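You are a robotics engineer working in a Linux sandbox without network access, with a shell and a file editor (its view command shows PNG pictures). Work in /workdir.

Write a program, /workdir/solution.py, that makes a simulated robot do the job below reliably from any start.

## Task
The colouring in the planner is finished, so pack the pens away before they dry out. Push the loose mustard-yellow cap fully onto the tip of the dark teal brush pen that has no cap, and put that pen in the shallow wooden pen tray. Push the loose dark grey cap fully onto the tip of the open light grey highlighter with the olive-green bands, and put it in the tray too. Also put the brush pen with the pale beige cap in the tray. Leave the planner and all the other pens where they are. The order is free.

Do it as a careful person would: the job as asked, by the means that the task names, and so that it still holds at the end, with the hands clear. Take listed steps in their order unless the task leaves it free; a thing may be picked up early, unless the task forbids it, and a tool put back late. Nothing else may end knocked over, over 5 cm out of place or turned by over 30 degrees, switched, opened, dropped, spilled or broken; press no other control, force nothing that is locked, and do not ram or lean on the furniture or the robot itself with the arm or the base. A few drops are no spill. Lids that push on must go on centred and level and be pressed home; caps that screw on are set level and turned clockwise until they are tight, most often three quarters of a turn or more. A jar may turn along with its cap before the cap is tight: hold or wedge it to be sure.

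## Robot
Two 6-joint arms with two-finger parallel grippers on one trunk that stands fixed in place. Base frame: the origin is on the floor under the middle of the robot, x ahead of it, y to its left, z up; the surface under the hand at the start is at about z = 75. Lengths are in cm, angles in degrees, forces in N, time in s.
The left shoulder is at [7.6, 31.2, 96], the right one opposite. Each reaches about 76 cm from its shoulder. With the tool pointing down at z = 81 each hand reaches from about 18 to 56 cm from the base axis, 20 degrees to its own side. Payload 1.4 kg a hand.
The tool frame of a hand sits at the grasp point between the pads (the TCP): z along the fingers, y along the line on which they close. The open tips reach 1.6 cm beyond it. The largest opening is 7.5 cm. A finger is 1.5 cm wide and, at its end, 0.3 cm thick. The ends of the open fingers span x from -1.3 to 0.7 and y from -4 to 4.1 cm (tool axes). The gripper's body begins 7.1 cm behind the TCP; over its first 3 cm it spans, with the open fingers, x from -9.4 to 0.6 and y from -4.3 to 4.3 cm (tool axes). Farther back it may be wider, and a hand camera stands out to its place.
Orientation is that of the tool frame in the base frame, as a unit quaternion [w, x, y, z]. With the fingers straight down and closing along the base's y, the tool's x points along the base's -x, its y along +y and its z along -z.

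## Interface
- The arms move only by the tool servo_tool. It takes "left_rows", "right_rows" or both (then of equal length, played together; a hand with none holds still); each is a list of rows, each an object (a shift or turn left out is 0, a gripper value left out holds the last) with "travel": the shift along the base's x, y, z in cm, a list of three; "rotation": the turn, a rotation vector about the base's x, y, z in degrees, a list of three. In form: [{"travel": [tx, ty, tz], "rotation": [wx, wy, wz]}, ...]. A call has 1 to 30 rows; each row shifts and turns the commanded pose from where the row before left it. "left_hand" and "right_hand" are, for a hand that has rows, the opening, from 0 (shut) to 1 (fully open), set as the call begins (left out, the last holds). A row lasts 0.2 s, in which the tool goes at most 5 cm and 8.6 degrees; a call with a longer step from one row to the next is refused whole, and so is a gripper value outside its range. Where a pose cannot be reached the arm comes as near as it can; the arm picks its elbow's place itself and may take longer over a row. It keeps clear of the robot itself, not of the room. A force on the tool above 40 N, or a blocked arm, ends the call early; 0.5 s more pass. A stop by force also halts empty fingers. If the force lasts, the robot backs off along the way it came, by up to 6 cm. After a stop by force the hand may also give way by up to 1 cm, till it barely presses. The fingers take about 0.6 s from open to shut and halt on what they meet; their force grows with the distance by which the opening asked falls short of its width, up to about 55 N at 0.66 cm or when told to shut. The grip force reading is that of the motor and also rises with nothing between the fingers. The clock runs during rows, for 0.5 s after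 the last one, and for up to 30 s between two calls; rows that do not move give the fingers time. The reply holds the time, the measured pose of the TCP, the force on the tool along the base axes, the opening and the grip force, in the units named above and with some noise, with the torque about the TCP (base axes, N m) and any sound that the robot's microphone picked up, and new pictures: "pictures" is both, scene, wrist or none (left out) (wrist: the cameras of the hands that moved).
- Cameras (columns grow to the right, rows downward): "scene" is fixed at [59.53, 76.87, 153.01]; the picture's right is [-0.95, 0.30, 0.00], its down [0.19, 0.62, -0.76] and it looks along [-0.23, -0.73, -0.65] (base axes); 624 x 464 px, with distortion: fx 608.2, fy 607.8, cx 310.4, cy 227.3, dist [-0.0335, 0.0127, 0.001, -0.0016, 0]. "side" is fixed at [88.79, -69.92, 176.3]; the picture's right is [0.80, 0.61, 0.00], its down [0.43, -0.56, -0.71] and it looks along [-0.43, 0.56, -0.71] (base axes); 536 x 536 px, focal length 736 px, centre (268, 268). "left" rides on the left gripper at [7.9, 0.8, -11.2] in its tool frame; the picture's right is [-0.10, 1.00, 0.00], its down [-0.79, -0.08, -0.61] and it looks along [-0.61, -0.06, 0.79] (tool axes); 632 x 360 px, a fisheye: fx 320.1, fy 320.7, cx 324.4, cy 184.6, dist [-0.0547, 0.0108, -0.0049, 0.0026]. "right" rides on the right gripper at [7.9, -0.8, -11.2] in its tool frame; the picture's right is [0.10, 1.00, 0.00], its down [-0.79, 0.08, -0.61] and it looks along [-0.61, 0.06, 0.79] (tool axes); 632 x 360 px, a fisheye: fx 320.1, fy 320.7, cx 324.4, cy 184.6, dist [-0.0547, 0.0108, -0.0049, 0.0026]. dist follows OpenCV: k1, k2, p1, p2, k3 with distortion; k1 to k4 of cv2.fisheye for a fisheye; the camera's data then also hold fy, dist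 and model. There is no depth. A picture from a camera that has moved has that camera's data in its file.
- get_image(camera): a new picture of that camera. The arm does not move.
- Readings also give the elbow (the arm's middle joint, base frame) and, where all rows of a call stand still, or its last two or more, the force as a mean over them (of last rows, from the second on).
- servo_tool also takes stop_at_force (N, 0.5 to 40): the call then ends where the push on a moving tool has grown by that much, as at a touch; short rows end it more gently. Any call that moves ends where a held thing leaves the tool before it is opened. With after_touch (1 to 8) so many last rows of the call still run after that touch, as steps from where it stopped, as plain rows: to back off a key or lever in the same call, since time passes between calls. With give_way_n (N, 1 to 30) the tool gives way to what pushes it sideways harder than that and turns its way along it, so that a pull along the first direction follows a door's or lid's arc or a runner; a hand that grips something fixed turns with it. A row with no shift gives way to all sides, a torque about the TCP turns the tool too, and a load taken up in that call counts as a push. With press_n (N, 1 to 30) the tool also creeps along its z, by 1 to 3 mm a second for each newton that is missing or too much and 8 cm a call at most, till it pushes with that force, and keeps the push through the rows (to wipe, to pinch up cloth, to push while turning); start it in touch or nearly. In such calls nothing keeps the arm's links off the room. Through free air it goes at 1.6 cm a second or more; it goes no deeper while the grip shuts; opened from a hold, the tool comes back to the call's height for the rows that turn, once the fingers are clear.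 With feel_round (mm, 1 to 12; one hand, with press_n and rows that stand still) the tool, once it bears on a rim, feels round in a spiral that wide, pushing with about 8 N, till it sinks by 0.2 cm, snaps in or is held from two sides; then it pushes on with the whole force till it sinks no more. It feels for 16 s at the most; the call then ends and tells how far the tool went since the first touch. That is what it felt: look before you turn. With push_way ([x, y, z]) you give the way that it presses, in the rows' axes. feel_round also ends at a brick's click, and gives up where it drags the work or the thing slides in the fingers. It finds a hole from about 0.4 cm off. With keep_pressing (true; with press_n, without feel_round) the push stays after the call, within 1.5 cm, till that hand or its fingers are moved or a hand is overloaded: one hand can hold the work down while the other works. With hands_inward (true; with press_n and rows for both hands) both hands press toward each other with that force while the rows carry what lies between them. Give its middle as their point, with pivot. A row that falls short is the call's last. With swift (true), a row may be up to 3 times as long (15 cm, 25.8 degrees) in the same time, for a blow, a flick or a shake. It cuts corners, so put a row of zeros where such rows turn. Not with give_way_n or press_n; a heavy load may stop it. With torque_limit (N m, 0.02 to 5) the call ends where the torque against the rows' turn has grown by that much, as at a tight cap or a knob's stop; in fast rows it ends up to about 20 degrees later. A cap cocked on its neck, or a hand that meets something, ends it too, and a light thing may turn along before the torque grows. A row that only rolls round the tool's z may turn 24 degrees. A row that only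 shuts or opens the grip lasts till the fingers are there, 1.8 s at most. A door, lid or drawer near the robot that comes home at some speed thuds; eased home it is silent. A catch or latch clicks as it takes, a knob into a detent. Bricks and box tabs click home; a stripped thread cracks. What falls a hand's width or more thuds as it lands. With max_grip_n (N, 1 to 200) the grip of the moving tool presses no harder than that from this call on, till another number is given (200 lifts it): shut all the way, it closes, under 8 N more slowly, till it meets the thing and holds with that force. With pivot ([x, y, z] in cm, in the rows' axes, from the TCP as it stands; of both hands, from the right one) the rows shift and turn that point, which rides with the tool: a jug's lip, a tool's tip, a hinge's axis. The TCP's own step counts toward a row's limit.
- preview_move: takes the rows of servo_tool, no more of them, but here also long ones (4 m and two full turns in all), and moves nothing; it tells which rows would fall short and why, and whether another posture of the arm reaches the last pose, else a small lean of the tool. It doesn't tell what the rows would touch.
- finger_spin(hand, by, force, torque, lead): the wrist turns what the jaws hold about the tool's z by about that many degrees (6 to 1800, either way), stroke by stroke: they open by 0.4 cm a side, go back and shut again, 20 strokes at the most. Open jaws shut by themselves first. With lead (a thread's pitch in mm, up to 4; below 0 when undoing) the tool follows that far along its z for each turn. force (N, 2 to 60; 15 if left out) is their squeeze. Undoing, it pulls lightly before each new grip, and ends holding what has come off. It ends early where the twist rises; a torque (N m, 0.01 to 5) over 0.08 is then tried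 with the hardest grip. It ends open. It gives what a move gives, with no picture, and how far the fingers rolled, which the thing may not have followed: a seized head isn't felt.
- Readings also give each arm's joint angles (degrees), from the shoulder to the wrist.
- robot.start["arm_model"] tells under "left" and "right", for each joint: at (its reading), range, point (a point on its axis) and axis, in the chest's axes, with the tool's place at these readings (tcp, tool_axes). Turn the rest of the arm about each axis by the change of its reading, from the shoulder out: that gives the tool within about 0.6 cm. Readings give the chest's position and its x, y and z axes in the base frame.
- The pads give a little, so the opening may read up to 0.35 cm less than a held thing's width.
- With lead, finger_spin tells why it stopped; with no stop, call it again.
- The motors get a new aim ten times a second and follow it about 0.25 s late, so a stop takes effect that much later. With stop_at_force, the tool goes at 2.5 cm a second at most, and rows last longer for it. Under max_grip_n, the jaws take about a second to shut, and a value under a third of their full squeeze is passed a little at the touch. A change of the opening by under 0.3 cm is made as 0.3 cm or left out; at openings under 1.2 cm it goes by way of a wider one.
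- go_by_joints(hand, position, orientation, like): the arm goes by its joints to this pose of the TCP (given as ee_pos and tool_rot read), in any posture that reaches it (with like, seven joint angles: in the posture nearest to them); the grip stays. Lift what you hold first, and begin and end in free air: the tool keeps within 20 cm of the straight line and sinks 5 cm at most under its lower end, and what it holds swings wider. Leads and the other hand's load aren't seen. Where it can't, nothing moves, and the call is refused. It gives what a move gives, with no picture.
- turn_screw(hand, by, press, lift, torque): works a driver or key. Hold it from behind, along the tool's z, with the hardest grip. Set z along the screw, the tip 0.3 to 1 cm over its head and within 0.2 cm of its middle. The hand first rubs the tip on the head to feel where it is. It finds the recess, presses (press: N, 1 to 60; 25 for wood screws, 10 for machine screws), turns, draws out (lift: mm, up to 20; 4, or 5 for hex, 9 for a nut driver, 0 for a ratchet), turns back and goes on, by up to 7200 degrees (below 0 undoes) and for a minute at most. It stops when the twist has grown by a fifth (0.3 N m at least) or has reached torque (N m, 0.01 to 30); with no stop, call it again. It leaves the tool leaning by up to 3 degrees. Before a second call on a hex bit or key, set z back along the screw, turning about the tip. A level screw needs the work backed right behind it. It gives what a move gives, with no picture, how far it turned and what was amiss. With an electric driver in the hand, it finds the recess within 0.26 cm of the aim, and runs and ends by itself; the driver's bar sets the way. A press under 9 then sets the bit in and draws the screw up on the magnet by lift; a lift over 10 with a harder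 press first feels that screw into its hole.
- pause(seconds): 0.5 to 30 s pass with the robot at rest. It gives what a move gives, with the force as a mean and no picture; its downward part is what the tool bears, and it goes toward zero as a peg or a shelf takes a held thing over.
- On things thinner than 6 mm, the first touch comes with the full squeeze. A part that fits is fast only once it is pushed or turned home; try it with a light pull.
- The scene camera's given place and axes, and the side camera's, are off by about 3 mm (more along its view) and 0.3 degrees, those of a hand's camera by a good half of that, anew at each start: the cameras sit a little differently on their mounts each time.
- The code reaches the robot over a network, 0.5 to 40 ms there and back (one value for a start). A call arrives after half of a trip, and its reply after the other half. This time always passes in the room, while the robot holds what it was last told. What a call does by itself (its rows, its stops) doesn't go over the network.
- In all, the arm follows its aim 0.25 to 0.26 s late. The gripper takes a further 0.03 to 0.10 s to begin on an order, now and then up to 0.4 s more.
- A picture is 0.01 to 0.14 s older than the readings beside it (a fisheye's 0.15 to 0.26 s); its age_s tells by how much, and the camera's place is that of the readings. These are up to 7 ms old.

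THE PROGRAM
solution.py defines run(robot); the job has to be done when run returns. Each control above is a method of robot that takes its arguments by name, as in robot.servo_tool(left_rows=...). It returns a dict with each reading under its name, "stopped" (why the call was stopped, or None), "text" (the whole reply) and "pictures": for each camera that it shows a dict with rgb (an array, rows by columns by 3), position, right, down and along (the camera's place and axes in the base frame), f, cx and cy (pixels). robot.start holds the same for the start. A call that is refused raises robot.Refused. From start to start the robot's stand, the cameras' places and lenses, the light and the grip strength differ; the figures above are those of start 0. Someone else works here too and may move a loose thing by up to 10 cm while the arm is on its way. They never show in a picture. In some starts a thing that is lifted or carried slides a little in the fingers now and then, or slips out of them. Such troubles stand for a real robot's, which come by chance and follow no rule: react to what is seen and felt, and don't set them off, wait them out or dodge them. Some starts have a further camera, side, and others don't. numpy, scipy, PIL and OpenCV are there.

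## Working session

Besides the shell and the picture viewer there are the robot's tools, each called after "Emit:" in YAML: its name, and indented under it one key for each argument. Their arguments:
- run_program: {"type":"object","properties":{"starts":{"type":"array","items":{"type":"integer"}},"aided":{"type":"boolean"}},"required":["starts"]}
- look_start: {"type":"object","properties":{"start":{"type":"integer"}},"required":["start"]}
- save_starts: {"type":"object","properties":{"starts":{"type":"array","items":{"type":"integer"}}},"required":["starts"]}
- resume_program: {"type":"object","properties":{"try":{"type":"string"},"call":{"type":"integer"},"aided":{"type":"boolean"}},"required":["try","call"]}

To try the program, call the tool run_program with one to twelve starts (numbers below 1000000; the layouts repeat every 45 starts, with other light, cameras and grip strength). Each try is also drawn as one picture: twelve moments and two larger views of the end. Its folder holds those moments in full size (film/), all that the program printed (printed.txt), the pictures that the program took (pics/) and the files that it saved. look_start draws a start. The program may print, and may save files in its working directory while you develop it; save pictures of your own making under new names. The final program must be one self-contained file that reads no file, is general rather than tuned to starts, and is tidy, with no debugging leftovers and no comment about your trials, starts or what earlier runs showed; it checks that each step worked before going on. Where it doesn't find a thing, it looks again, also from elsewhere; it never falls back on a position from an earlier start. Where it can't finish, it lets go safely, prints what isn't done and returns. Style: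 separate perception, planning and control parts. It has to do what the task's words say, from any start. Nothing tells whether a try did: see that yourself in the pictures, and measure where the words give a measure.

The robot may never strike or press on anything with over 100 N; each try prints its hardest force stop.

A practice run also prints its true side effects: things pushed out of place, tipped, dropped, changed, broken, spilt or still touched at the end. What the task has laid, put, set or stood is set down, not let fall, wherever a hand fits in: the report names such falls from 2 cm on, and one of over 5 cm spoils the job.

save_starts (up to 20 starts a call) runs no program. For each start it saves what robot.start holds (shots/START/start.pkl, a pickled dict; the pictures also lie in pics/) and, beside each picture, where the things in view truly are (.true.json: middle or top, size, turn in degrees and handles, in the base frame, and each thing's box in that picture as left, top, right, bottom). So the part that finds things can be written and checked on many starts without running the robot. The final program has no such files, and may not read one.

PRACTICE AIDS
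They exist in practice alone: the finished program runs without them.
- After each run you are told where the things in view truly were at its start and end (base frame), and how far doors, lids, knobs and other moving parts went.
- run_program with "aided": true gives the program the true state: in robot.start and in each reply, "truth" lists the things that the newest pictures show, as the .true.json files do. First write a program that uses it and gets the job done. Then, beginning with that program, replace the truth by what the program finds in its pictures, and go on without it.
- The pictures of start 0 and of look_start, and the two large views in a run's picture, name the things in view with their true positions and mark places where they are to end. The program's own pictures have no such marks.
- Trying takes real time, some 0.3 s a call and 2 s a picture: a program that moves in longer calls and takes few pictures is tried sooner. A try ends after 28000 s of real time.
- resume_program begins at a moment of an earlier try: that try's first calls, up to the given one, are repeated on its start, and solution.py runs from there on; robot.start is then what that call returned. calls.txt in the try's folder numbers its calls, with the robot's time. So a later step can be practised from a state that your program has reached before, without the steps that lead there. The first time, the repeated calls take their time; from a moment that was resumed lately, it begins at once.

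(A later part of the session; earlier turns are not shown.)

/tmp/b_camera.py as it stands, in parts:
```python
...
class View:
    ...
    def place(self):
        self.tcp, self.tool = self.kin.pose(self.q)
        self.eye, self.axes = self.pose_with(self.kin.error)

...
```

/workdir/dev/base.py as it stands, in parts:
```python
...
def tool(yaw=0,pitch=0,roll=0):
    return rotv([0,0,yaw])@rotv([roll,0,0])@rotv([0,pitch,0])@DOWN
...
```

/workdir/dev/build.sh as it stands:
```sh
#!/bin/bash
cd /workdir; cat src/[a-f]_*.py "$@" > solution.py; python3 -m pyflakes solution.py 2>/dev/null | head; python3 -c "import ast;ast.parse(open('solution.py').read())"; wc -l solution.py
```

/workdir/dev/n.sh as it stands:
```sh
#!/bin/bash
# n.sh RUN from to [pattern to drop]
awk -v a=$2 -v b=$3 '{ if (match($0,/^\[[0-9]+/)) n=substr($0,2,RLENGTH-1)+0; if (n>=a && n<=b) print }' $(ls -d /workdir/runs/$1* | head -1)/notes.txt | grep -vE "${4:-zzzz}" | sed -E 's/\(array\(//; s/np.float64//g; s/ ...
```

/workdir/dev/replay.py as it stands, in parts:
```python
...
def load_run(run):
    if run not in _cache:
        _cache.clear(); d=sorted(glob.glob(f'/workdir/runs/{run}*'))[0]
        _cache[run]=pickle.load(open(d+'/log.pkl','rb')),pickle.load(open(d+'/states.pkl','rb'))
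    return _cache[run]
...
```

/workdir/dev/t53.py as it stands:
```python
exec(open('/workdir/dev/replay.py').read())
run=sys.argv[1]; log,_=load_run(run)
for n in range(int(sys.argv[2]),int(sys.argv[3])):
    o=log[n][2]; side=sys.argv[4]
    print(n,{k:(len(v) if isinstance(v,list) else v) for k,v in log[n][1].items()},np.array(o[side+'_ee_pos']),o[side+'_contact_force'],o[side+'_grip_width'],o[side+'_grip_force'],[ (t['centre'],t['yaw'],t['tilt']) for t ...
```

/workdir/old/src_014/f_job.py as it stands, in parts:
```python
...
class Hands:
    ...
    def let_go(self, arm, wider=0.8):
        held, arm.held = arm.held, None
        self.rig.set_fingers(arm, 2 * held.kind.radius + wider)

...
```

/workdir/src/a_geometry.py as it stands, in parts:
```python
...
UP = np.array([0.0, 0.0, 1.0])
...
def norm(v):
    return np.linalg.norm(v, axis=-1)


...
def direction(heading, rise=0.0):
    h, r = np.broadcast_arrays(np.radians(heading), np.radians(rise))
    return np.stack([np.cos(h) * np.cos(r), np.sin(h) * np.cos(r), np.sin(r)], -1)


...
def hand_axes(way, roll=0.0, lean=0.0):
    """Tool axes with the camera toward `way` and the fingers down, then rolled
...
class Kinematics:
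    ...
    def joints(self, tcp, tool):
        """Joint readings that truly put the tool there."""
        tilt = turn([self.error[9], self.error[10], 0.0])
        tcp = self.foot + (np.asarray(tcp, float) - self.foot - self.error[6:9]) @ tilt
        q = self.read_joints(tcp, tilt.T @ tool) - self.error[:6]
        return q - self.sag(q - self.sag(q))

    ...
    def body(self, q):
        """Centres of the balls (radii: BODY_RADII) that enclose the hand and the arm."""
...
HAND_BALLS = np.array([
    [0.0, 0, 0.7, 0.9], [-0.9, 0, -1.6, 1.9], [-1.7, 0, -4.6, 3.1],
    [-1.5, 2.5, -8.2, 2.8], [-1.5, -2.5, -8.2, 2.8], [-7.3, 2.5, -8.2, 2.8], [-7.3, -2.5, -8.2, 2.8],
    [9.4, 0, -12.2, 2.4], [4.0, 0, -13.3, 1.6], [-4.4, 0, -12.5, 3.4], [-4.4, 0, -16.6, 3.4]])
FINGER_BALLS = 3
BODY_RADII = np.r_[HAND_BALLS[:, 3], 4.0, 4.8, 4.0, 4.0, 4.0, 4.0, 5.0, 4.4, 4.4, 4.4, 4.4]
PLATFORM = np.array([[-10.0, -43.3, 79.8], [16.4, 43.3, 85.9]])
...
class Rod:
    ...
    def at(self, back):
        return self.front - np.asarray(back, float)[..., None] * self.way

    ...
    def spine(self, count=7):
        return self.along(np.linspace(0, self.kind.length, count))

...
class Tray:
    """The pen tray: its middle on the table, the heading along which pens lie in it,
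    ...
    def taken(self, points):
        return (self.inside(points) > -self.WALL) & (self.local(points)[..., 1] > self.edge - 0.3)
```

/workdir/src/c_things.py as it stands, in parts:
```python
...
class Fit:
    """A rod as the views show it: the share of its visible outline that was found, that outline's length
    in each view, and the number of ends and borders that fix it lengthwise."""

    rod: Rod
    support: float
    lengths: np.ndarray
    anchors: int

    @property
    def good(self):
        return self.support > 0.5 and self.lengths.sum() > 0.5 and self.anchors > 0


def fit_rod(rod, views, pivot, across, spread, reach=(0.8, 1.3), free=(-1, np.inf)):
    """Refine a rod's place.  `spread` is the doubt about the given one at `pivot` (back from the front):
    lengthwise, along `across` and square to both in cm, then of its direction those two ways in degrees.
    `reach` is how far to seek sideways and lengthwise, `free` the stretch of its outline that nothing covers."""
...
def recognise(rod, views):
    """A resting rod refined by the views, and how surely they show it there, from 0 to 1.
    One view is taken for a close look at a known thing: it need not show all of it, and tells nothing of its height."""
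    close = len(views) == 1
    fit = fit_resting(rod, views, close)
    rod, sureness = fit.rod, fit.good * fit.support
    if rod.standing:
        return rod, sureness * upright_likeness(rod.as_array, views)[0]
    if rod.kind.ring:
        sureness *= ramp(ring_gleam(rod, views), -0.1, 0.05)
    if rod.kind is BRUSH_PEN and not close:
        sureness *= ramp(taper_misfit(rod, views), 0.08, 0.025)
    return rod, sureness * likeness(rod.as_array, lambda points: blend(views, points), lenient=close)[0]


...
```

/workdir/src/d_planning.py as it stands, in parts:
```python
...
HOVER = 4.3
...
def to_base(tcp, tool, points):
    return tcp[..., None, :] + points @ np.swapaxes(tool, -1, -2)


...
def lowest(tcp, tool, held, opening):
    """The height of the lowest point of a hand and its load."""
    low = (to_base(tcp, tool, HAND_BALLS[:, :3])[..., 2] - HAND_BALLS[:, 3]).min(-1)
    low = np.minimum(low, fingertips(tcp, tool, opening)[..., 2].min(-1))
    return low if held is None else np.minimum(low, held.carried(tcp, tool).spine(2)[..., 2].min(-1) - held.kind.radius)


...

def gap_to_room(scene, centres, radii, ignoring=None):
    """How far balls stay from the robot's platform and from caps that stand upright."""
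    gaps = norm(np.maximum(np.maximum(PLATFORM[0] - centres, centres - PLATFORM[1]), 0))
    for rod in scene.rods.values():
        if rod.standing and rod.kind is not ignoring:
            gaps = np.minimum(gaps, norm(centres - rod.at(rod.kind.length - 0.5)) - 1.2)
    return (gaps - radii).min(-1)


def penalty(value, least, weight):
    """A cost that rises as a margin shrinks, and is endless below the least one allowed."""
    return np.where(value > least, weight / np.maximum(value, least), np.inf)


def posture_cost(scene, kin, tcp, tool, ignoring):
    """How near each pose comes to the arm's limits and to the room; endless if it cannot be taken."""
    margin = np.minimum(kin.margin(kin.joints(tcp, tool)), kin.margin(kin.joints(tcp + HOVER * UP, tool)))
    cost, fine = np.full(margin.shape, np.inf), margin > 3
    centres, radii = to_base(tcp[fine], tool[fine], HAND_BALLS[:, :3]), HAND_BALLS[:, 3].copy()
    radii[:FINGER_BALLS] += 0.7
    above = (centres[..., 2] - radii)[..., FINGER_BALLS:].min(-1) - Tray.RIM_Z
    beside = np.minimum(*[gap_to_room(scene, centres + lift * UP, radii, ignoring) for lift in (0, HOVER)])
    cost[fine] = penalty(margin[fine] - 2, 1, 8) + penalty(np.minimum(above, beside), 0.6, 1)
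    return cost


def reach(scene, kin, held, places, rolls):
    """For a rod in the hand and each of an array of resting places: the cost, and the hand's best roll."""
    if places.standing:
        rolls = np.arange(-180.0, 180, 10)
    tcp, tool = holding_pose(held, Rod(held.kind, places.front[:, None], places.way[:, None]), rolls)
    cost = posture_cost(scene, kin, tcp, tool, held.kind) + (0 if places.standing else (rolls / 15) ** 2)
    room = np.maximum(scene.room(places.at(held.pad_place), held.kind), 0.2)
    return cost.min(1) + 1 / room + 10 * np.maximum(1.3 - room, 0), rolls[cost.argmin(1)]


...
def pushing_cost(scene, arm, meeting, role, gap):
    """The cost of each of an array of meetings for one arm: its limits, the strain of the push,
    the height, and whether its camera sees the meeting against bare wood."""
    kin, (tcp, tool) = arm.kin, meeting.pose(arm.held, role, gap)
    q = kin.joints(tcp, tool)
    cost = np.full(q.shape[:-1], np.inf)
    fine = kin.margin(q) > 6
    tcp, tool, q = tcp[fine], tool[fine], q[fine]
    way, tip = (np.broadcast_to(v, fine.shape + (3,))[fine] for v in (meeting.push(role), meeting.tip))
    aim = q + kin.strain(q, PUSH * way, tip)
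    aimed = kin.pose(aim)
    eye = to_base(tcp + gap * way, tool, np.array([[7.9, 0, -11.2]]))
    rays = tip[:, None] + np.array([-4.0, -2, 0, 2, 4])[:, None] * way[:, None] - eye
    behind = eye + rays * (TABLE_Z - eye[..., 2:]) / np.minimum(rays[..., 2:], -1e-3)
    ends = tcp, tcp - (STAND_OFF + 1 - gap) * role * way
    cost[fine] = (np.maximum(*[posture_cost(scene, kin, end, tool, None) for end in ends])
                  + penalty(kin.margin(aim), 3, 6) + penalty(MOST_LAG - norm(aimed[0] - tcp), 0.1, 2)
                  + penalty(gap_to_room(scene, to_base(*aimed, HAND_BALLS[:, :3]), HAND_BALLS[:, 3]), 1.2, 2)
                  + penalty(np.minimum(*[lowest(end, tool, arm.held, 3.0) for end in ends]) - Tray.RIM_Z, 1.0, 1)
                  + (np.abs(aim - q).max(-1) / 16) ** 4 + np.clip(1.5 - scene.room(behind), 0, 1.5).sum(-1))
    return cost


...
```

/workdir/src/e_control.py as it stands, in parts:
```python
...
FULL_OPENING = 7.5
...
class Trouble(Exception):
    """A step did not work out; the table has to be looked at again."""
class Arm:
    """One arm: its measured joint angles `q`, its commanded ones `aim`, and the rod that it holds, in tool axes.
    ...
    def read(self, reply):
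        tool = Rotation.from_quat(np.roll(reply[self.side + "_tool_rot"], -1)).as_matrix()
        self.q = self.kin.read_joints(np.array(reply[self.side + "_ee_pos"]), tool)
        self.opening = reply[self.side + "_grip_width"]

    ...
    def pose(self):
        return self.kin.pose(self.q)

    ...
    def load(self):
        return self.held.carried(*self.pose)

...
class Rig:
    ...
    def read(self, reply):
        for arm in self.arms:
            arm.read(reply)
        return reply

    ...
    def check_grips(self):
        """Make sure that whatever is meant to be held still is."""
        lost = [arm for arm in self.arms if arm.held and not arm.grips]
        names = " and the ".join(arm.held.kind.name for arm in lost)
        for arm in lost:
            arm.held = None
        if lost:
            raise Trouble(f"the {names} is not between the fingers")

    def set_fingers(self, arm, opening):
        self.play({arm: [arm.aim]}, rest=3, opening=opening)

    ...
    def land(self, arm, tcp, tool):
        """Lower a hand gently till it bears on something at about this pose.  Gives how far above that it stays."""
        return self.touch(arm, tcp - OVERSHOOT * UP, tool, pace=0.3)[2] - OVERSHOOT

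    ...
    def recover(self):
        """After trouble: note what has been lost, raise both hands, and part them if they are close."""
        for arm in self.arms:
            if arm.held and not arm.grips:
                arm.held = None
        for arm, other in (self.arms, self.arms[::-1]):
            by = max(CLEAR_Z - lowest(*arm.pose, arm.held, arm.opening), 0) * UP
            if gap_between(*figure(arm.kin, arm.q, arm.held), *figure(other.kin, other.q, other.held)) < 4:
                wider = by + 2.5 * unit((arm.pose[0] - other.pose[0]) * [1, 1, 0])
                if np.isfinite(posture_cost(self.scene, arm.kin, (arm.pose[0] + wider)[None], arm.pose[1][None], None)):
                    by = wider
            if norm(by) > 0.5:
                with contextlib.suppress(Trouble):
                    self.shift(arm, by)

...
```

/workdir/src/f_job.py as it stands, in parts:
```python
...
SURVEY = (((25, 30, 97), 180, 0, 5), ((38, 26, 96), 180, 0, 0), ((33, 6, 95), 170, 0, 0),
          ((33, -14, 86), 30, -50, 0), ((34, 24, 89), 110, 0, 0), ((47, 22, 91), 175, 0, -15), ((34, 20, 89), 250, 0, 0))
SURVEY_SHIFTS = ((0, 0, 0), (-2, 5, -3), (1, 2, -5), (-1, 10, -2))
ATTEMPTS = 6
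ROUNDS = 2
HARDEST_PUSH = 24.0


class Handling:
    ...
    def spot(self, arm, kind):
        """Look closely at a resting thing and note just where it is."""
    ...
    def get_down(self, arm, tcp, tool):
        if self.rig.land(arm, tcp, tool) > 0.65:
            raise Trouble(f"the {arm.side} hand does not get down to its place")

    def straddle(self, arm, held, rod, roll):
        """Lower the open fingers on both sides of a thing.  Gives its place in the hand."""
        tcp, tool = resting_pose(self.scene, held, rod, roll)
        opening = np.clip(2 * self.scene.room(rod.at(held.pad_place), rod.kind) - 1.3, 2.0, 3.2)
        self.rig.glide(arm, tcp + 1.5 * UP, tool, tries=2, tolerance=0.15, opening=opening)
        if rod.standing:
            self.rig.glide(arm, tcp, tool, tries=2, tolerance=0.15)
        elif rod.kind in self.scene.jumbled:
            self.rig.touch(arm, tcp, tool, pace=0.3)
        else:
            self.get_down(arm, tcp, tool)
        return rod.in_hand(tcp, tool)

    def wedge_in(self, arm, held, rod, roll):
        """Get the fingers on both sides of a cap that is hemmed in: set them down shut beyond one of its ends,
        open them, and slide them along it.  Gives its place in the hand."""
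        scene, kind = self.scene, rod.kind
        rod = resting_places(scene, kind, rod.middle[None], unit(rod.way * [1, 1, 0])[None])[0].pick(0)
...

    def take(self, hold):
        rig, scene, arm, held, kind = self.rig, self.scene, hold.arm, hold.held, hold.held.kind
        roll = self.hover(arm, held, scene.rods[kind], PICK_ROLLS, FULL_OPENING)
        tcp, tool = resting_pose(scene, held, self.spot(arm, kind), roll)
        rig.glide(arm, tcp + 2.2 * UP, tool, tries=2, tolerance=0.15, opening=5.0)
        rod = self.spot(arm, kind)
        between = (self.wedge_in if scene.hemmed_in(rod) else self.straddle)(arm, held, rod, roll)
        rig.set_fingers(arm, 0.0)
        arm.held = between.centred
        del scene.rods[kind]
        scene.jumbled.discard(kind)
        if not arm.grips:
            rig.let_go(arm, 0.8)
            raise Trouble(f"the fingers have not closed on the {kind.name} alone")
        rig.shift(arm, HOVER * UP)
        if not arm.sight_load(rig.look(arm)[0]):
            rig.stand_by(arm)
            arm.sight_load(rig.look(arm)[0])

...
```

```bash
cd /workdir; python3 - <<'EOF'
import re
def sub(fn, a, b):
    s=open(fn).read(); assert s.count(a)==1,(fn,a,s.count(a)); open(fn,'w').write(s.replace(a,b))
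c='src/c_things.py'
sub(c,'''    @property
    def good(self):
        return self.support > 0.5 and self.lengths.sum() > 0.5 and self.anchors > 0
''','''    @property
    def fixed(self):
        return self.lengths.sum() > 0.5 and self.anchors > 0

    @property
    def good(self):
        return self.fixed and self.support > 0.5
''')
sub(c,"rod, sureness = fit.rod, fit.good * fit.support","rod, sureness = fit.rod, fit.support * (fit.good if close else fit.fixed)")

d='src/d_planning.py'
sub(d,'''def gap_to_room(scene, centres, radii, ignoring=None):
    """How far balls stay from the robot's platform and from caps that stand upright."""
    gaps = norm(np.maximum(np.maximum(PLATFORM[0] - centres, centres - PLATFORM[1]), 0))
    for rod in scene.rods.values():
        if rod.standing and rod.kind is not ignoring:
            gaps = np.minimum(gaps, norm(centres - rod.at(rod.kind.length - 0.5)) - 1.2)
    return (gaps - radii).min(-1)
''','''def gap_to_platform(centres, radii):
    """How far balls stay from the space round the robot's platform that the servo keeps them out of."""
    return (norm(np.maximum(np.maximum(PLATFORM[0] - centres, centres - PLATFORM[1]), 0)) - radii).min(-1) - 0.8


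def gap_to_room(scene, centres, radii, ignoring=None):
    """How far balls stay from the robot's platform and from caps that stand upright."""
    gap = gap_to_platform(centres, radii)
    for rod in scene.rods.values():
        if rod.standing and rod.kind is not ignoring:
            gap = np.minimum(gap, (norm(centres - rod.at(rod.kind.length - 0.5)) - radii).min(-1) - 1.2)
    return gap
''')
sub(d,'''def posture_cost(scene, kin, tcp, tool, ignoring):
    """How near each pose comes to the arm's limits and to the room; endless if it cannot be taken."""
    margin = np.minimum(kin.margin(kin.joints(tcp, tool)), kin.margin(kin.joints(tcp + HOVER * UP, tool)))
    cost, fine = np.full(margin.shape, np.inf), margin > 3
    centres, radii = to_base(tcp[fine], tool[fine], HAND_BALLS[:, :3]), HAND_BALLS[:, 3].copy()
    radii[:FINGER_BALLS] += 0.7
    above = (centres[..., 2] - radii)[..., FINGER_BALLS:].min(-1) - Tray.RIM_Z
    beside = np.minimum(*[gap_to_room(scene, centres + lift * UP, radii, ignoring) for lift in (0, HOVER)])
    cost[fine] = penalty(margin[fine] - 2, 1, 8) + penalty(np.minimum(above, beside), 0.6, 1)
    return cost
''','''def posture_cost(scene, kin, tcp, tool, held):
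    """How near each pose brings a hand and its load to the arm's limits and to the room; endless if too near."""
    margin = np.minimum(kin.margin(kin.joints(tcp, tool)), kin.margin(kin.joints(tcp + HOVER * UP, tool)))
    cost, fine = np.full(margin.shape, np.inf), margin > 3
    centres, radii = to_base(tcp[fine], tool[fine], HAND_BALLS[:, :3]), HAND_BALLS[:, 3].copy()
    radii[:FINGER_BALLS] += 0.7
    gaps = [(centres[..., 2] - radii)[..., FINGER_BALLS:].min(-1) - Tray.RIM_Z]
    for lift in (0, HOVER):
        gaps.append(gap_to_room(scene, centres + lift * UP, radii, held and held.kind))
        if held:
            gaps.append(gap_to_platform(to_base(tcp[fine] + lift * UP, tool[fine], held.spine(4)), held.kind.radius))
    cost[fine] = penalty(margin[fine] - 2, 1, 8) + penalty(np.min(gaps, 0), 0.6, 1.5)
    return cost
''')
sub(d,"posture_cost(scene, kin, tcp, tool, held.kind)","posture_cost(scene, kin, tcp, tool, held)")
sub(d,"posture_cost(scene, kin, end, tool, None)","posture_cost(scene, kin, end, tool, arm.held)")
e='src/e_control.py'
sub(e,"arm.pose[1][None], None)):","arm.pose[1][None], arm.held)):")
EOF
dev/build.sh dev/tail.py; cat dev/fake.py | head -20; (timeout 550 python3 dev/dry.py 0 1 > out/dry01.txt 2>&1 &) ; timeout 550 python3 dev/dry.py 2 3 > out/dry23.txt 2>&1; sleep 5; cat out/dry01.txt out/dry23.txt
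```

```text
2217 solution.py
exec(open('/workdir/dev/load.py').read())
KINDS={k.name:k for k in(BRUSH_PEN,MUSTARD_CAP,BEIGE_PEN,HIGHLIGHTER,GREY_CAP,PAIRS[0].capped,PAIRS[1].capped)}
def scene_of(run):
    m,h,e,R,bare,sp=pickle.load(open(f'/workdir/out/scene_{run}.pkl','rb'))
    S=Scene(); S.tray=Tray(m,h,e); S.rods={KINDS[n]:Rod(KINDS[n],*v) for n,v in R.items()}; S.bare=bare; S.spacing=sp
    log,K,V=calibrated(run); A=[Arm(log[0][2],s) for s in K]
    for a in A: a.kin.error=K[a.side].error
    return S,A
== layout 0 seed 0
30 take open highlighter right back 4.3 [1. 0. 0.] at [ 38.54 -22.86  75.59]
39 put right [38.   -6.   76.05] 180.0
49 take grey cap right back 2.9 [0.64 0.   0.77] at [ 44.64 -30.92  76.85]
58 take open highlighter left back 4.3 [1. 0. 0.] at [37.99 -6.02 76.05]
68 meet left [31. 24. 82.] -60.0 0.26 [-30. -50.] [np.float64(15.0), np.float64(7.0)]
95 put left [37.8  -6.9  76.05] -180.0
106 take mustard cap left back 2.4 [-1. -0. -0.] at [42.63 28.25 75.59]
115 put left [34.   18.   75.61] -20.0
125 take open brush pen left back 12.6 [-0.98 -0.    0.21] at [54.17 21.17 75.55]
134 put left [46.  26.  75.5] 80.0
144 take mustard cap right back 4.0 [1. 0. 0.] at [33.99 18.   75.61]
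155 take open brush pen left back 4.9 [1. 0. 0.] at [45.99 26.   75.5 ]
165 meet left [31. -9. 82.] 150.0 0.0 [60. 10.] [np.float64(14.0), np.float64(15.0)]
194 put left [37.8  -4.15 76.  ] -180.0
209 take beige-capped pen left back 9.7 [-0.84 -0.    0.54] at [63.12 15.83 75.61]
218 put left [37.8  -9.66 76.  ] 0.0
All three pens lie capped in the tray.
calls 261 {'plat': (1.55, 238), 'arms': (4.98, 193), 'margin': (3.32, 1), 'low': (-0.66, 152)} cpu 32
== layout 1 seed 0
30 take open highlighter right back 6.2 [1. 0. 0.] at [ 34.04 -27.56  75.63]
39 put right [34.   16.   75.55] 140.0
49 take grey cap right back 2.9 [0.64 0.   0.77] at [ 40.22 -35.54  76.82]
59 take open highlighter left back 4.3 [1. 0. 0.] at [34.01 15.99 75.55]
69 meet left [34. 18. 82.] -75.0 0.26 [-20. -60.] [np.float64(15.0), np.float64(7.0)]
95 put left [ 33.19 -11.65  76.05] 180.0
106 take mustard cap left back 4.0 [-1. -0. -0.] at [37.63 23.53 75.59]
115 put left [38.   24.   75.61] -100.0
125 take open brush pen left back 12.5 [-1. -0. -0.] at [49.16 16.57 75.55]
134 put left [36.  16.  75.5] -20.0
144 take mustard cap left back 4.0 [1. 0. 0.] at [38.01 23.99 75.61]
153 take open brush pen right back 4.9 [1. 0. 0.] at [36.   15.99 75.5 ]
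163 meet right [31. 12. 82.] -150.0 0.0 [-60. -10.] [np.float64(14.0), np.float64(15.0)]
192 put right [33.19 -8.92 76.  ] 180.0
207 take beige-capped pen left back 8.1 [-0.91 -0.    0.41] at [58.11 11.39 75.58]
217 put left [ 33.19 -14.38  76.  ] -0.0
All three pens lie capped in the tray.
calls 260 {'plat': (0.61, 226), 'arms': (4.96, 181), 'margin': (8.01, 2), 'low': (-0.69, 160)} cpu 32
== layout 2 seed 0
30 take open highlighter right back 8.7 [1. 0. 0.] at [ 28.79 -22.87  75.61]
39 put right [ 30.   -20.    75.55] -140.0
49 take grey cap right back 2.9 [0.64 0.   0.77] at [ 34.86 -30.89  76.81]
58 take open highlighter left back 4.3 [0.98 0.   0.21] at [ 30.   -20.    75.55]
69 meet left [43. 15. 82.] -90.0 0.26 [-10. -70.] [np.float64(14.0), np.float64(7.0)]
95 put left [28.01 -6.9  76.05] 179.0
106 take mustard cap left back 2.4 [-1. -0. -0.] at [32.96 28.18 75.57]
115 put left [36.   32.   75.61] -80.0
125 take open brush pen left back 4.9 [-1. -0. -0.] at [44.37 21.09 75.54]
134 put left [30.  20.  75.5] -20.0
144 take mustard cap left back 4.0 [1. 0. 0.] at [36.   32.   75.61]
154 take open brush pen right back 4.9 [1. 0. 0.] at [30.  20.  75.5]
164 meet right [34.  -3.  79.6] -30.0 0.0 [20. 50.] [np.float64(15.0), np.float64(16.0)]
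192 put right [ 38.  -18.   75.5] -160.0
204 take capped brush pen right back 9.4 [1. 0. 0.] at [ 38.  -18.   75.5]
213 put right [28.04 -4.15 76.  ] 179.0
226 take beige-capped pen left back 13.3 [-0.98 -0.    0.21] at [53.39 15.76 75.58]
236 put left [46.  22.  75.5] -60.0
246 take beige-capped pen left back 9.4 [-1. -0. -0.] at [46.   22.01 75.5 ]
255 put left [27.98 -9.66 76.  ] -1.0
All three pens lie capped in the tray.
calls 298 {'plat': (0.95, 264), 'arms': (4.97, 192), 'margin': (2.58, 2), 'low': (-0.69, 161)} cpu 38
== layout 3 seed 0
30 take open highlighter right back 6.2 [1. 0. 0.] at [ 33.77 -23.27  75.61]
39 put right [34.   -8.   76.05] 180.0
49 take grey cap right back 2.9 [0.64 0.   0.77] at [ 39.92 -31.31  76.84]
58 take open highlighter left back 4.3 [1. 0. 0.] at [34.01 -8.   76.05]
68 meet left [34. 24. 82.] -75.0 0.26 [-20. -60.] [np.float64(15.0), np.float64(7.0)]
94 put left [32.97 -7.3  76.05] -180.0
105 take mustard cap left back 2.4 [-1. -0. -0.] at [37.68 27.87 75.6 ]
114 put left [34.   18.   75.61] -20.0
124 take open brush pen left back 12.5 [-1. -0. -0.] at [49.2  20.83 75.57]
133 put left [44.  26.  75.5] -100.0
143 take mustard cap right back 4.0 [1. 0. 0.] at [34.   18.   75.61]
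154 take open brush pen left back 4.9 [1. 0. 0.] at [44.  26.  75.5]
164 meet left [31. -9. 82.] 150.0 0.0 [60. 10.] [np.float64(14.0), np.float64(15.0)]
194 put left [32.97 -4.55 76.  ] -180.0
209 take beige-capped pen left back 8.1 [-0.91 -0.    0.41] at [58.22 15.55 75.64]
218 put left [ 32.97 -10.06  76.  ] 0.0
All three pens lie capped in the tray.
calls 261 {'plat': (1.55, 238), 'arms': (4.96, 194), 'margin': (9.68, 1), 'low': (-0.67, 151)} cpu 34
```

```bash
cd /workdir; cat > dev/t56.py <<'EOF'
exec(open('/workdir/dev/fake.py').read())
st=pickle.load(open('/workdir/out/start_010_start0.pkl','rb'))
for side in('left','right'):
    a=Arm(st,side)
    for shift in SURVEY_SHIFTS:
        out=[]
        for tcp,h,r,l in SURVEY:
            tool=hand_axes(direction(h*a.sign),r*a.sign,l); q=a.kin.joints(np.add(tcp,shift)*[1,a.sign,1],tool); b=a.kin.body(q)
            g=norm(np.maximum(np.maximum(PLATFORM[0]-b,b-PLATFORM[1]),0))-BODY_RADII
            out.append(f"{g.min():.1f}@{g.argmin()} m{a.kin.margin(q):.0f} z{lowest(*a.kin.pose(q),None,7.5):.0f}")
        print(side,shift,' | '.join(out))
EOF
python3 dev/t56.py; grep -h "MSG" runs/02[0-2]_*/notes.txt runs/019_*/notes.txt | grep -v "snap\|thud" | cut -c1-200
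```

```text
left (0, 0, 0) 10.8@21 m10 z95 | 10.5@21 m13 z94 | 10.2@21 m12 z93 | 4.4@6 m21 z82 | 10.7@21 m32 z87 | 10.1@21 m35 z89 | 10.7@21 m32 z87
left (-2, 5, -3) 9.0@0 m17 z92 | 10.6@21 m21 z91 | 10.5@21 m23 z90 | 1.6@6 m21 z79 | 10.8@21 m37 z84 | 10.3@21 m44 z86 | 10.8@21 m36 z84
left (1, 2, -5) 10.1@0 m22 z90 | 10.3@21 m23 z89 | 10.1@21 m23 z88 | 4.5@6 m23 z77 | 10.6@21 m43 z82 | 9.9@21 m45 z84 | 10.6@21 m41 z82
left (-1, 10, -2) 10.4@0 m16 z93 | 10.5@21 m18 z92 | 10.6@21 m22 z91 | 2.7@6 m18 z80 | 10.8@21 m38 z85 | 10.3@21 m41 z87 | 10.8@21 m37 z85
right (0, 0, 0) 10.8@21 m10 z95 | 10.5@21 m13 z94 | 10.2@21 m12 z93 | 4.4@5 m21 z82 | 10.7@21 m32 z87 | 10.1@21 m35 z89 | 10.7@21 m32 z87
right (-2, 5, -3) 9.0@0 m17 z92 | 10.6@21 m21 z91 | 10.5@21 m23 z90 | 1.6@5 m21 z79 | 10.8@21 m37 z84 | 10.3@21 m44 z86 | 10.8@21 m36 z84
right (1, 2, -5) 10.0@0 m22 z90 | 10.3@21 m23 z89 | 10.1@21 m23 z88 | 4.5@5 m23 z77 | 10.6@21 m43 z82 | 9.9@21 m45 z84 | 10.6@21 m41 z82
right (-1, 10, -2) 10.4@0 m16 z93 | 10.5@21 m18 z92 | 10.6@21 m22 z91 | 2.7@5 m18 z80 | 10.8@21 m38 z85 | 10.3@21 m41 z87 | 10.8@21 m37 z85
[61 t160] MSG None None ["left hand out of reach, approached as far as the arm can: row 4 (row 4: the arm would meet the robot's body; short by 0.4 cm and 0.0 degrees)"]
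[83 t214] MSG stopped in row 14 (right hand): the held thing left the tool; the commanded pose is now the measured one None ['stopped in row 14 (right hand): the held thing left the tool; the commande
[180 t430] MSG stopped in row 27 (right hand): the held thing left the tool; the commanded pose is now the measured one None ['stopped in row 27 (right hand): the held thing left the tool; the command
[211 t519] MSG None None ["left hand out of reach, approached as far as the arm can: row 8 (row 8: the arm would meet the robot's body; short by 1.3 cm and 0.0 degrees)"]
[212 t525] MSG None None ["left hand out of reach, approached as far as the arm can: row 7 (row 7: the arm would meet the robot's body; short by 1.4 cm and 0.0 degrees)"]
[173 t393] MSG stopped in row 1 (right hand): the force on the tool passed its limit at 40 N (the readings are from after the stop); the commanded pose is now the measured one None ['stops so far: 1, 
[234 t546] MSG None None ["right hand out of reach, approached as far as the arm can: row 5 (row 5: the arm would meet the robot's body; short by 0.3 cm and 1.0 degrees)", 'stops so far: 1, the hardes
[235 t547] MSG None None ["right hand out of reach, approached as far as the arm can: row 1 (row 1: the arm would meet the robot's body; short by 0.4 cm and 0.0 degrees)", 'stops so far: 1, the hardes
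[73 t182] MSG stopped in row 11 (right hand): the held thing left the tool; the commanded pose is now the measured one None ['stopped in row 11 (right hand): the held thing left the tool; the commande
[76 t186] MSG stopped in row 8 (right hand): the held thing left the tool; the commanded pose is now the measured one None ['stopped in row 8 (right hand): the held thing left the tool; the commanded 
[110 t261] MSG stopped in row 5 (right hand): the force on the tool passed its limit at 40 N (the readings are from after the stop); the commanded pose is now the measured one None ['stops so far: 1, 
[200 t431] MSG None None ['left hand out of reach, approached as far as the arm can: row 1 (row 1: the arm would meet the other arm; short by 0.9 cm and 2.0 degrees)']
```

```bash
cd /workdir; grep -l "110 t261" runs/*/notes.txt; R=$(grep -l "110 t261\] MSG" runs/*/notes.txt | head -1 | cut -d/ -f2); W=200 dev/n.sh $R 100 112; echo; W=200 dev/n.sh 022_start24 208 216 ; grep "land\|TROUBLE" runs/022_start24/notes.txt | tail -22 | cut -c1-120
```

```text
runs/019_start13/notes.txt
[101 t246] glide right [-0.12 -0.03 -0.2 ]
[102 t246] load grey cap mid [ 35.91 -36.19 79.9 ] hd -26.0 rise 0.3 sup 1.00 [0.4] 2 back 1.80>1.47 T [ 35.8, -36.1, 79.6]), 64.0, 90)
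[102 t246] width 1.17
[102 t246] PUT right grey cap mid [ 36. -36. 75.55] hd 80.0 rise 0.0
[104 t252] load grey cap mid [ 35.78 -36.12 79.63] hd 79.3 rise -0.0 sup 1.00 [0.4] 2 back 1.80>1.68 T [ 35.7, -36. , 79.3]), 169.0, 90)
[106 t256] glide right [ 0.02 0.01 -0.01]
[107 t256] load grey cap mid [ 35.87 -36.06 77.74] hd 79.8 rise 0.0 sup 1.00 [0.4] 2 back 1.80>1.69 T [ 35.9, -35.9, 77.5]), 170.0, 90)
[109 t260] glide right [ 0.12 -0. 0.11]
[110 t261] MSG stopped in row 5 (right hand): the force on the tool passed its limit at 40 N (the readings are from after the stop); the commanded pose is now the measured one None ['stops so far: 1, 
[110 t261] TROUBLE a move was cut short: stopped in row 5 (right hand): the force on the tool passed its limit at 40 N (the readings are from after the stop); the commanded pose is now the measured on
[111 t264] glide right [ 0.17 -0.06 -0.05]
[111 t264] survey Tray(middle=array([32.95, -5.08]), heading=(-0.10397660439764222), edge=(-2.300000000000035)) 
 beige-capped pen mid [58.04 10.82 75.5 ] hd -23.9 rise -0.0 
 open brush pen mid [49.13 15.91 75.5 ] hd -0.0 rise -0.0 
 mustard cap mid [37.52 22.89 75.61] hd 4.0 rise -0.0
[111 t264] PUT right grey cap mid [ 36. -36. 75.55] hd -20.0 rise 0.0

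[208 t505] MEET left [28. 12. 82.] 30.0 0.0 [-10. -60.]
[211 t519] MSG None None ["left hand out of reach, approached as far as the arm can: row 8 (row 8: the arm would meet the robot's body; short by 1.3 cm and 0.0 degrees)"]
[211 t519] TROUBLE a move was cut short: out of reach
[211 t519] survey Tray(middle=array([33. , -4.8]), heading=(-0.03456501214336294), edge=(-2.300000000000035)) [] 
 beige-capped pen mid [58.34 11.1 75.5 ] hd -23.4 rise 0.0 
 capped highlighter mid [ 33.09 -11.81 76.05] hd 179.7 rise -0.0
[211 t519] MEET left [28. 12. 82.] 30.0 0.0 [-10. -60.]
[212 t525] MSG None None ["left hand out of reach, approached as far as the arm can: row 7 (row 7: the arm would meet the robot's body; short by 1.4 cm and 0.0 degrees)"]
[212 t525] TROUBLE a move was cut short: out of reach
[212 t525] survey Tray(middle=array([33. , -4.8]), heading=(-0.03456501214336294), edge=(-2.300000000000035)) [] 
 beige-capped pen mid [58.34 11.1 75.5 ] hd -23.4 rise 0.0 
 capped highlighter mid [ 33.09 -11.81 76.05] hd 179.7 rise -0.0
[212 t525] PUT left open brush pen mid [38. 22. 75.5] hd 180.0 rise 0.0
[216 t540] load open brush pen mid [38.07 22.26 79.89] hd -179.5 rise -0.2 sup 1.00 [2.4] 1 back 4.87>4.69 T [37.5, 22.2, 79.4]), 87.0, 83)
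[211 t519] TROUBLE a move was cut short: out of reach
[212 t525] TROUBLE a move was cut short: out of reach
[221 t550]   land 0.12
[231 t568]   land 0.12
[236 t584] TROUBLE the left hand fell short
[281 t676]   land 1.05
[281 t676] TROUBLE the left hand does not get down to its place
[307 t743]   land 1.07
[307 t743] TROUBLE the left hand does not get down to its place
[335 t813]   land 1.05
[335 t813] TROUBLE the left hand does not get down to its place
[363 t886]   land 1.01
[363 t886] TROUBLE the left hand does not get down to its place
[389 t954]   land 1.08
[389 t954] TROUBLE the left hand does not get down to its place
[417 t1024]   land 1.04
[417 t1024] TROUBLE the left hand does not get down to its place
[440 t1084]   land 0.74
[440 t1084] TROUBLE the left hand does not get down to its place
[465 t1147]   land 0.55
[478 t1172]   land 0.15
[494 t1207]   land 0.18
```

```bash
cd /workdir; python3 dev/t53.py 019_start13 106 113 right "olive highlighter cap"; grep -h "hardest" runs/019_start13/notes.txt | head -2 | cut -c1-500; cat > dev/t57.py <<'EOF'
exec(open('/workdir/dev/replay.py').read())
for run,n in(('019_start13',110),('022_start26',173)):
    log,_=load_run(run)
    for k in(n-1,n): print(log[k][2]['text'][:1500].split('truth')[0]); print([np.round(r.get('travel',0),2) for r in log[k][1]['right_rows']])
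EOF
python3 dev/t57.py | grep -v "^left\|^chest"
```

```text
106 {'right_rows': 6} [ 36.04 -35.63  78.5 ] [0.4, -0.2, -0.9] 1.17 53.7 [([35.9, -35.9, 77.5], 170.0, 90)]
107 {'right_rows': 1, 'pictures': 'wrist'} [ 36.05 -35.62  78.5 ] [0.5, -0.1, -1.5] 1.17 54.2 [([35.9, -35.9, 77.5], 170.0, 90)]
108 {'right_rows': 6} [ 36.11 -35.64  78.15] [-0.7, -0.8, 0.4] 1.17 53.7 [([35.9, -35.9, 77.1], 170.0, 90)]
109 {'right_rows': 6} [ 36.14 -35.64  78.11] [3.7, -0.5, -1.1] 1.17 54.2 [([35.9, -35.9, 77.1], 170.0, 90)]
110 {'right_rows': 8} [ 35.91 -35.59  76.54] [0.0, 0.1, 0.6] 1.17 53.3 [([35.7, -35.9, 75.5], 170.0, 90)]
111 {'right_rows': 11} [ 36.12 -35.66  80.69] [-0.7, 0.2, -0.5] 1.17 54.0 [([35.9, -35.9, 79.7], 170.0, 90)]
112 {'right_rows': 21} [ 35.67 -35.71  80.66] [-3.7, 0.9, 0.8] 1.17 54.3 [([35.6, -35.6, 79.6], 70.0, 90)]
[110 t261] MSG stopped in row 5 (right hand): the force on the tool passed its limit at 40 N (the readings are from after the stop); the commanded pose is now the measured one None ['stops so far: 1, the hardest at 40 N', 'stopped in row 5 (right hand): the force on the tool passed its limit at 40 N (the readings are from after the stop); the commanded pose is now the measured one']
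time: 260.0
right_ee_pos: [36.14, -35.64, 78.11]
right_tool_rot: [-0.011, -0.659, 0.752, -0.001]
right_contact_force: [3.7, -0.5, -1.1]
right_wrist_torque: [0.03, 0.06, -0.01]
right_grip_width: 1.17
right_grip_force: 54.2
right_joint angles: [-1.9, 25.2, 0.0, 123.4, 32.2, 90.9, -84.3]
right_elbow: [19.21, -30.4, 119.89]
right joints allow a turn about the tool's z of: [210.0, -30.0]
[array([ 0.01, -0.01, -0.1 ]), array([-0.09,  0.  , -0.15]), array([0., 0., 0.]), array([0., 0., 0.]), array([0., 0., 0.]), array([0.05, 0.  , 0.19])]
time: 261.4
right_ee_pos: [35.91, -35.59, 76.54]
right_tool_rot: [-0.014, -0.658, 0.753, 0.001]
right_contact_force: [0.0, 0.1, 0.6]
right_wrist_torque: [0.0, 0.0, 0.01]
right_grip_width: 1.17
right_grip_force: 53.3
right_joint angles: [-1.8, 27.8, 0.0, 124.4, 29.1, 91.0, -84.2]
right_elbow: [20.3, -30.4, 119.39]
right joints allow a turn about the tool's z of: [210.0, -30.0]
stops so far: 1, the hardest at 40 N
stopped in row 5 (right hand): the force on the tool passed its limit at 40 N (the readings are from after the stop); the commanded pose is now the measured one
[array([-0.23,  0.01, -0.31]), array([-0.06,  0.  , -0.77]), array([-0.06,  0.  , -0.77]), array([-0.06,  0.  , -0.77]), array([0., 0., 0.]), array([0., 0., 0.]), array([0., 0., 0.]), array([ 0.35, -0.01,  0.37])]
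time: 392.1
right_ee_pos: [33.58, 19.53, 77.97]
right_tool_rot: [-0.118, 0.979, -0.167, 0.014]
right_contact_force: [-1.8, -5.9, 1.9]
right_wrist_torque: [-0.05, 0.08, -0.02]
right_grip_width: 3.2
right_grip_force: 0.3
right_joint angles: [64.7, 65.0, 0.0, 52.0, 49.4, 87.9, -95.7]
right_elbow: [17.12, -6.59, 107.2]
right joints allow a turn about the tool's z of: [40.0, -20.0]
[array([ 0.09, -0.4 , -0.97]), array([ 0.  , -0.  , -0.27]), array([ 0.  ,  0.  , -0.27]), array([ 0.  ,  0.  , -0.27]), array([ 0.  ,  0.  , -0.27]), array([ 0.  ,  0.  , -0.27]), array([ 0.  ,  0.  , -0.27]), array([ 0.  ,  0.  , -0.27]), array([0., 0., 0.]), array([0., 0., 0.]), array([0., 0., 0.]), array([-0.1 ,  0.44,  0.92])]
time: 392.9
right_ee_pos: [33.53, 19.48, 78.23]
right_tool_rot: [-0.116, 0.979, -0.167, 0.017]
right_contact_force: [4.1, 9.5, -0.5]
right_mean force: [-1.92, -2.61, 3.06]
right_wrist_torque: [-0.05, 0.05, 0.04]
right_grip_width: 1.03
right_grip_force: 6.9
right_joint angles: [64.8, 64.8, 0.0, 51.9, 50.0, 88.3, -95.6]
right_elbow: [17.01, -6.62, 107.3]
right joints allow a turn about the tool's z of: [40.0, -20.0]
stops so far: 1, the hardest at 40 N
stopped in row 1 (right hand): the force on the tool passed its limit at 40 N (the readings are from after the stop); the commanded pose is now the measured one
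[array([0., 0., 0.]), np.int64(0), np.int64(0), np.int64(0)]
```

```bash
cd /workdir; python3 - <<'EOF'
def sub(fn, a, b):
    s=open(fn).read(); assert s.count(a)==1,(fn,a,s.count(a)); open(fn,'w').write(s.replace(a,b))
f='src/f_job.py'
sub(f,"SURVEY_SHIFTS = ((0, 0, 0), (-2, 5, -3), (1, 2, -5), (-1, 10, -2))","SURVEY_SHIFTS = ((0, 0, 0), (0, 5, -3), (1, 2, -4), (0, 10, -2))")
sub(f,'''    def take(self, hold):
''','''    def pinch(self, arm, held):
        """Shut the fingers on a thing; they open again unless that goes smoothly and they hold it alone."""
        arm.held = held
        try:
            self.rig.set_fingers(arm, 0.0)
            if not arm.grips:
                raise Trouble(f"the fingers have not closed on the {held.kind.name} alone")
        except Trouble:
            self.rig.let_go(arm, 0.8)
            raise

    def take(self, hold):
''')
sub(f,'''        rig.set_fingers(arm, 0.0)
        arm.held = between.centred
        del scene.rods[kind]
        scene.jumbled.discard(kind)
        if not arm.grips:
            rig.let_go(arm, 0.8)
            raise Trouble(f"the fingers have not closed on the {kind.name} alone")
        rig.shift(arm, HOVER * UP)
''','''        self.pinch(arm, between.centred)
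        del scene.rods[kind]
        scene.jumbled.discard(kind)
        rig.shift(arm, HOVER * UP)
''')
sub(f,'''        self.get_down(arm, tcp, tool)
        rig.let_go(arm, 0.8)
        self.scene.rods[place.kind] = place
        rig.shift(arm, HOVER * UP)
        rig.set_fingers(arm, FULL_OPENING)
        self.spot(arm, place.kind)
''','''        early = rig.land(arm, tcp, tool) > EARLY
        self.scene.rods[place.kind] = place
        rig.let_go(arm, 0.8)
        rig.shift(arm, HOVER * UP)
        rig.set_fingers(arm, FULL_OPENING)
        if early:
            raise Trouble(f"the {place.kind.name} has come to rest sooner than it should")
        self.spot(arm, place.kind)
''')
sub(f,"if self.rig.land(arm, tcp, tool) > 0.65:","if self.rig.land(arm, tcp, tool) > EARLY:")
sub(f,"HARDEST_PUSH = 24.0\n","HARDEST_PUSH = 24.0\nEARLY = 0.65  # a hand that lands this far above its place has met something else first\n")
EOF
grep -n "early\|EARLY" src/f_job.py
```

```text
14:EARLY = 0.65  # a hand that lands this far above its place has met something else first
43:        if self.rig.land(arm, tcp, tool) > EARLY:
135:        early = rig.land(arm, tcp, tool) > EARLY
140:        if early:
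```

```bash
cd /workdir; python3 - <<'EOF'
def sub(fn, a, b):
    s=open(fn).read(); assert s.count(a)==1,(fn,a,s.count(a)); open(fn,'w').write(s.replace(a,b))
f='src/f_job.py'
s=open(f).read(); i=s.index("    def pinch("); j=s.index("    def take("); open(f,'w').write(s[:i]+s[j:])
sub(f,'''        self.pinch(arm, between.centred)
        del scene.rods[kind]
''','''        rig.set_fingers(arm, 0.0)
        arm.held = between.centred
        rig.check_grips()
        del scene.rods[kind]
''')
e='src/e_control.py'
sub(e,'''        """After trouble: note what has been lost, raise both hands, and part them if they are close."""
        for arm in self.arms:
            if arm.held and not arm.grips:
                arm.held = None
''','''        """After trouble: release what is not properly held, raise both hands, and part them if they are close."""
        for arm in self.arms:
            if arm.held and not arm.grips:
                arm.held = None
            if not arm.held and 0.3 < arm.opening < 5:
                with contextlib.suppress(Trouble):
                    self.set_fingers(arm, arm.opening + 0.8)
''')
sub(e,'raise Trouble(f"the {names} is not between the fingers")','raise Trouble(f"the {names} is not properly between the fingers")')
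EOF
dev/build.sh dev/tail.py; cp -r src old/src_023
```

```text
2221 solution.py
```

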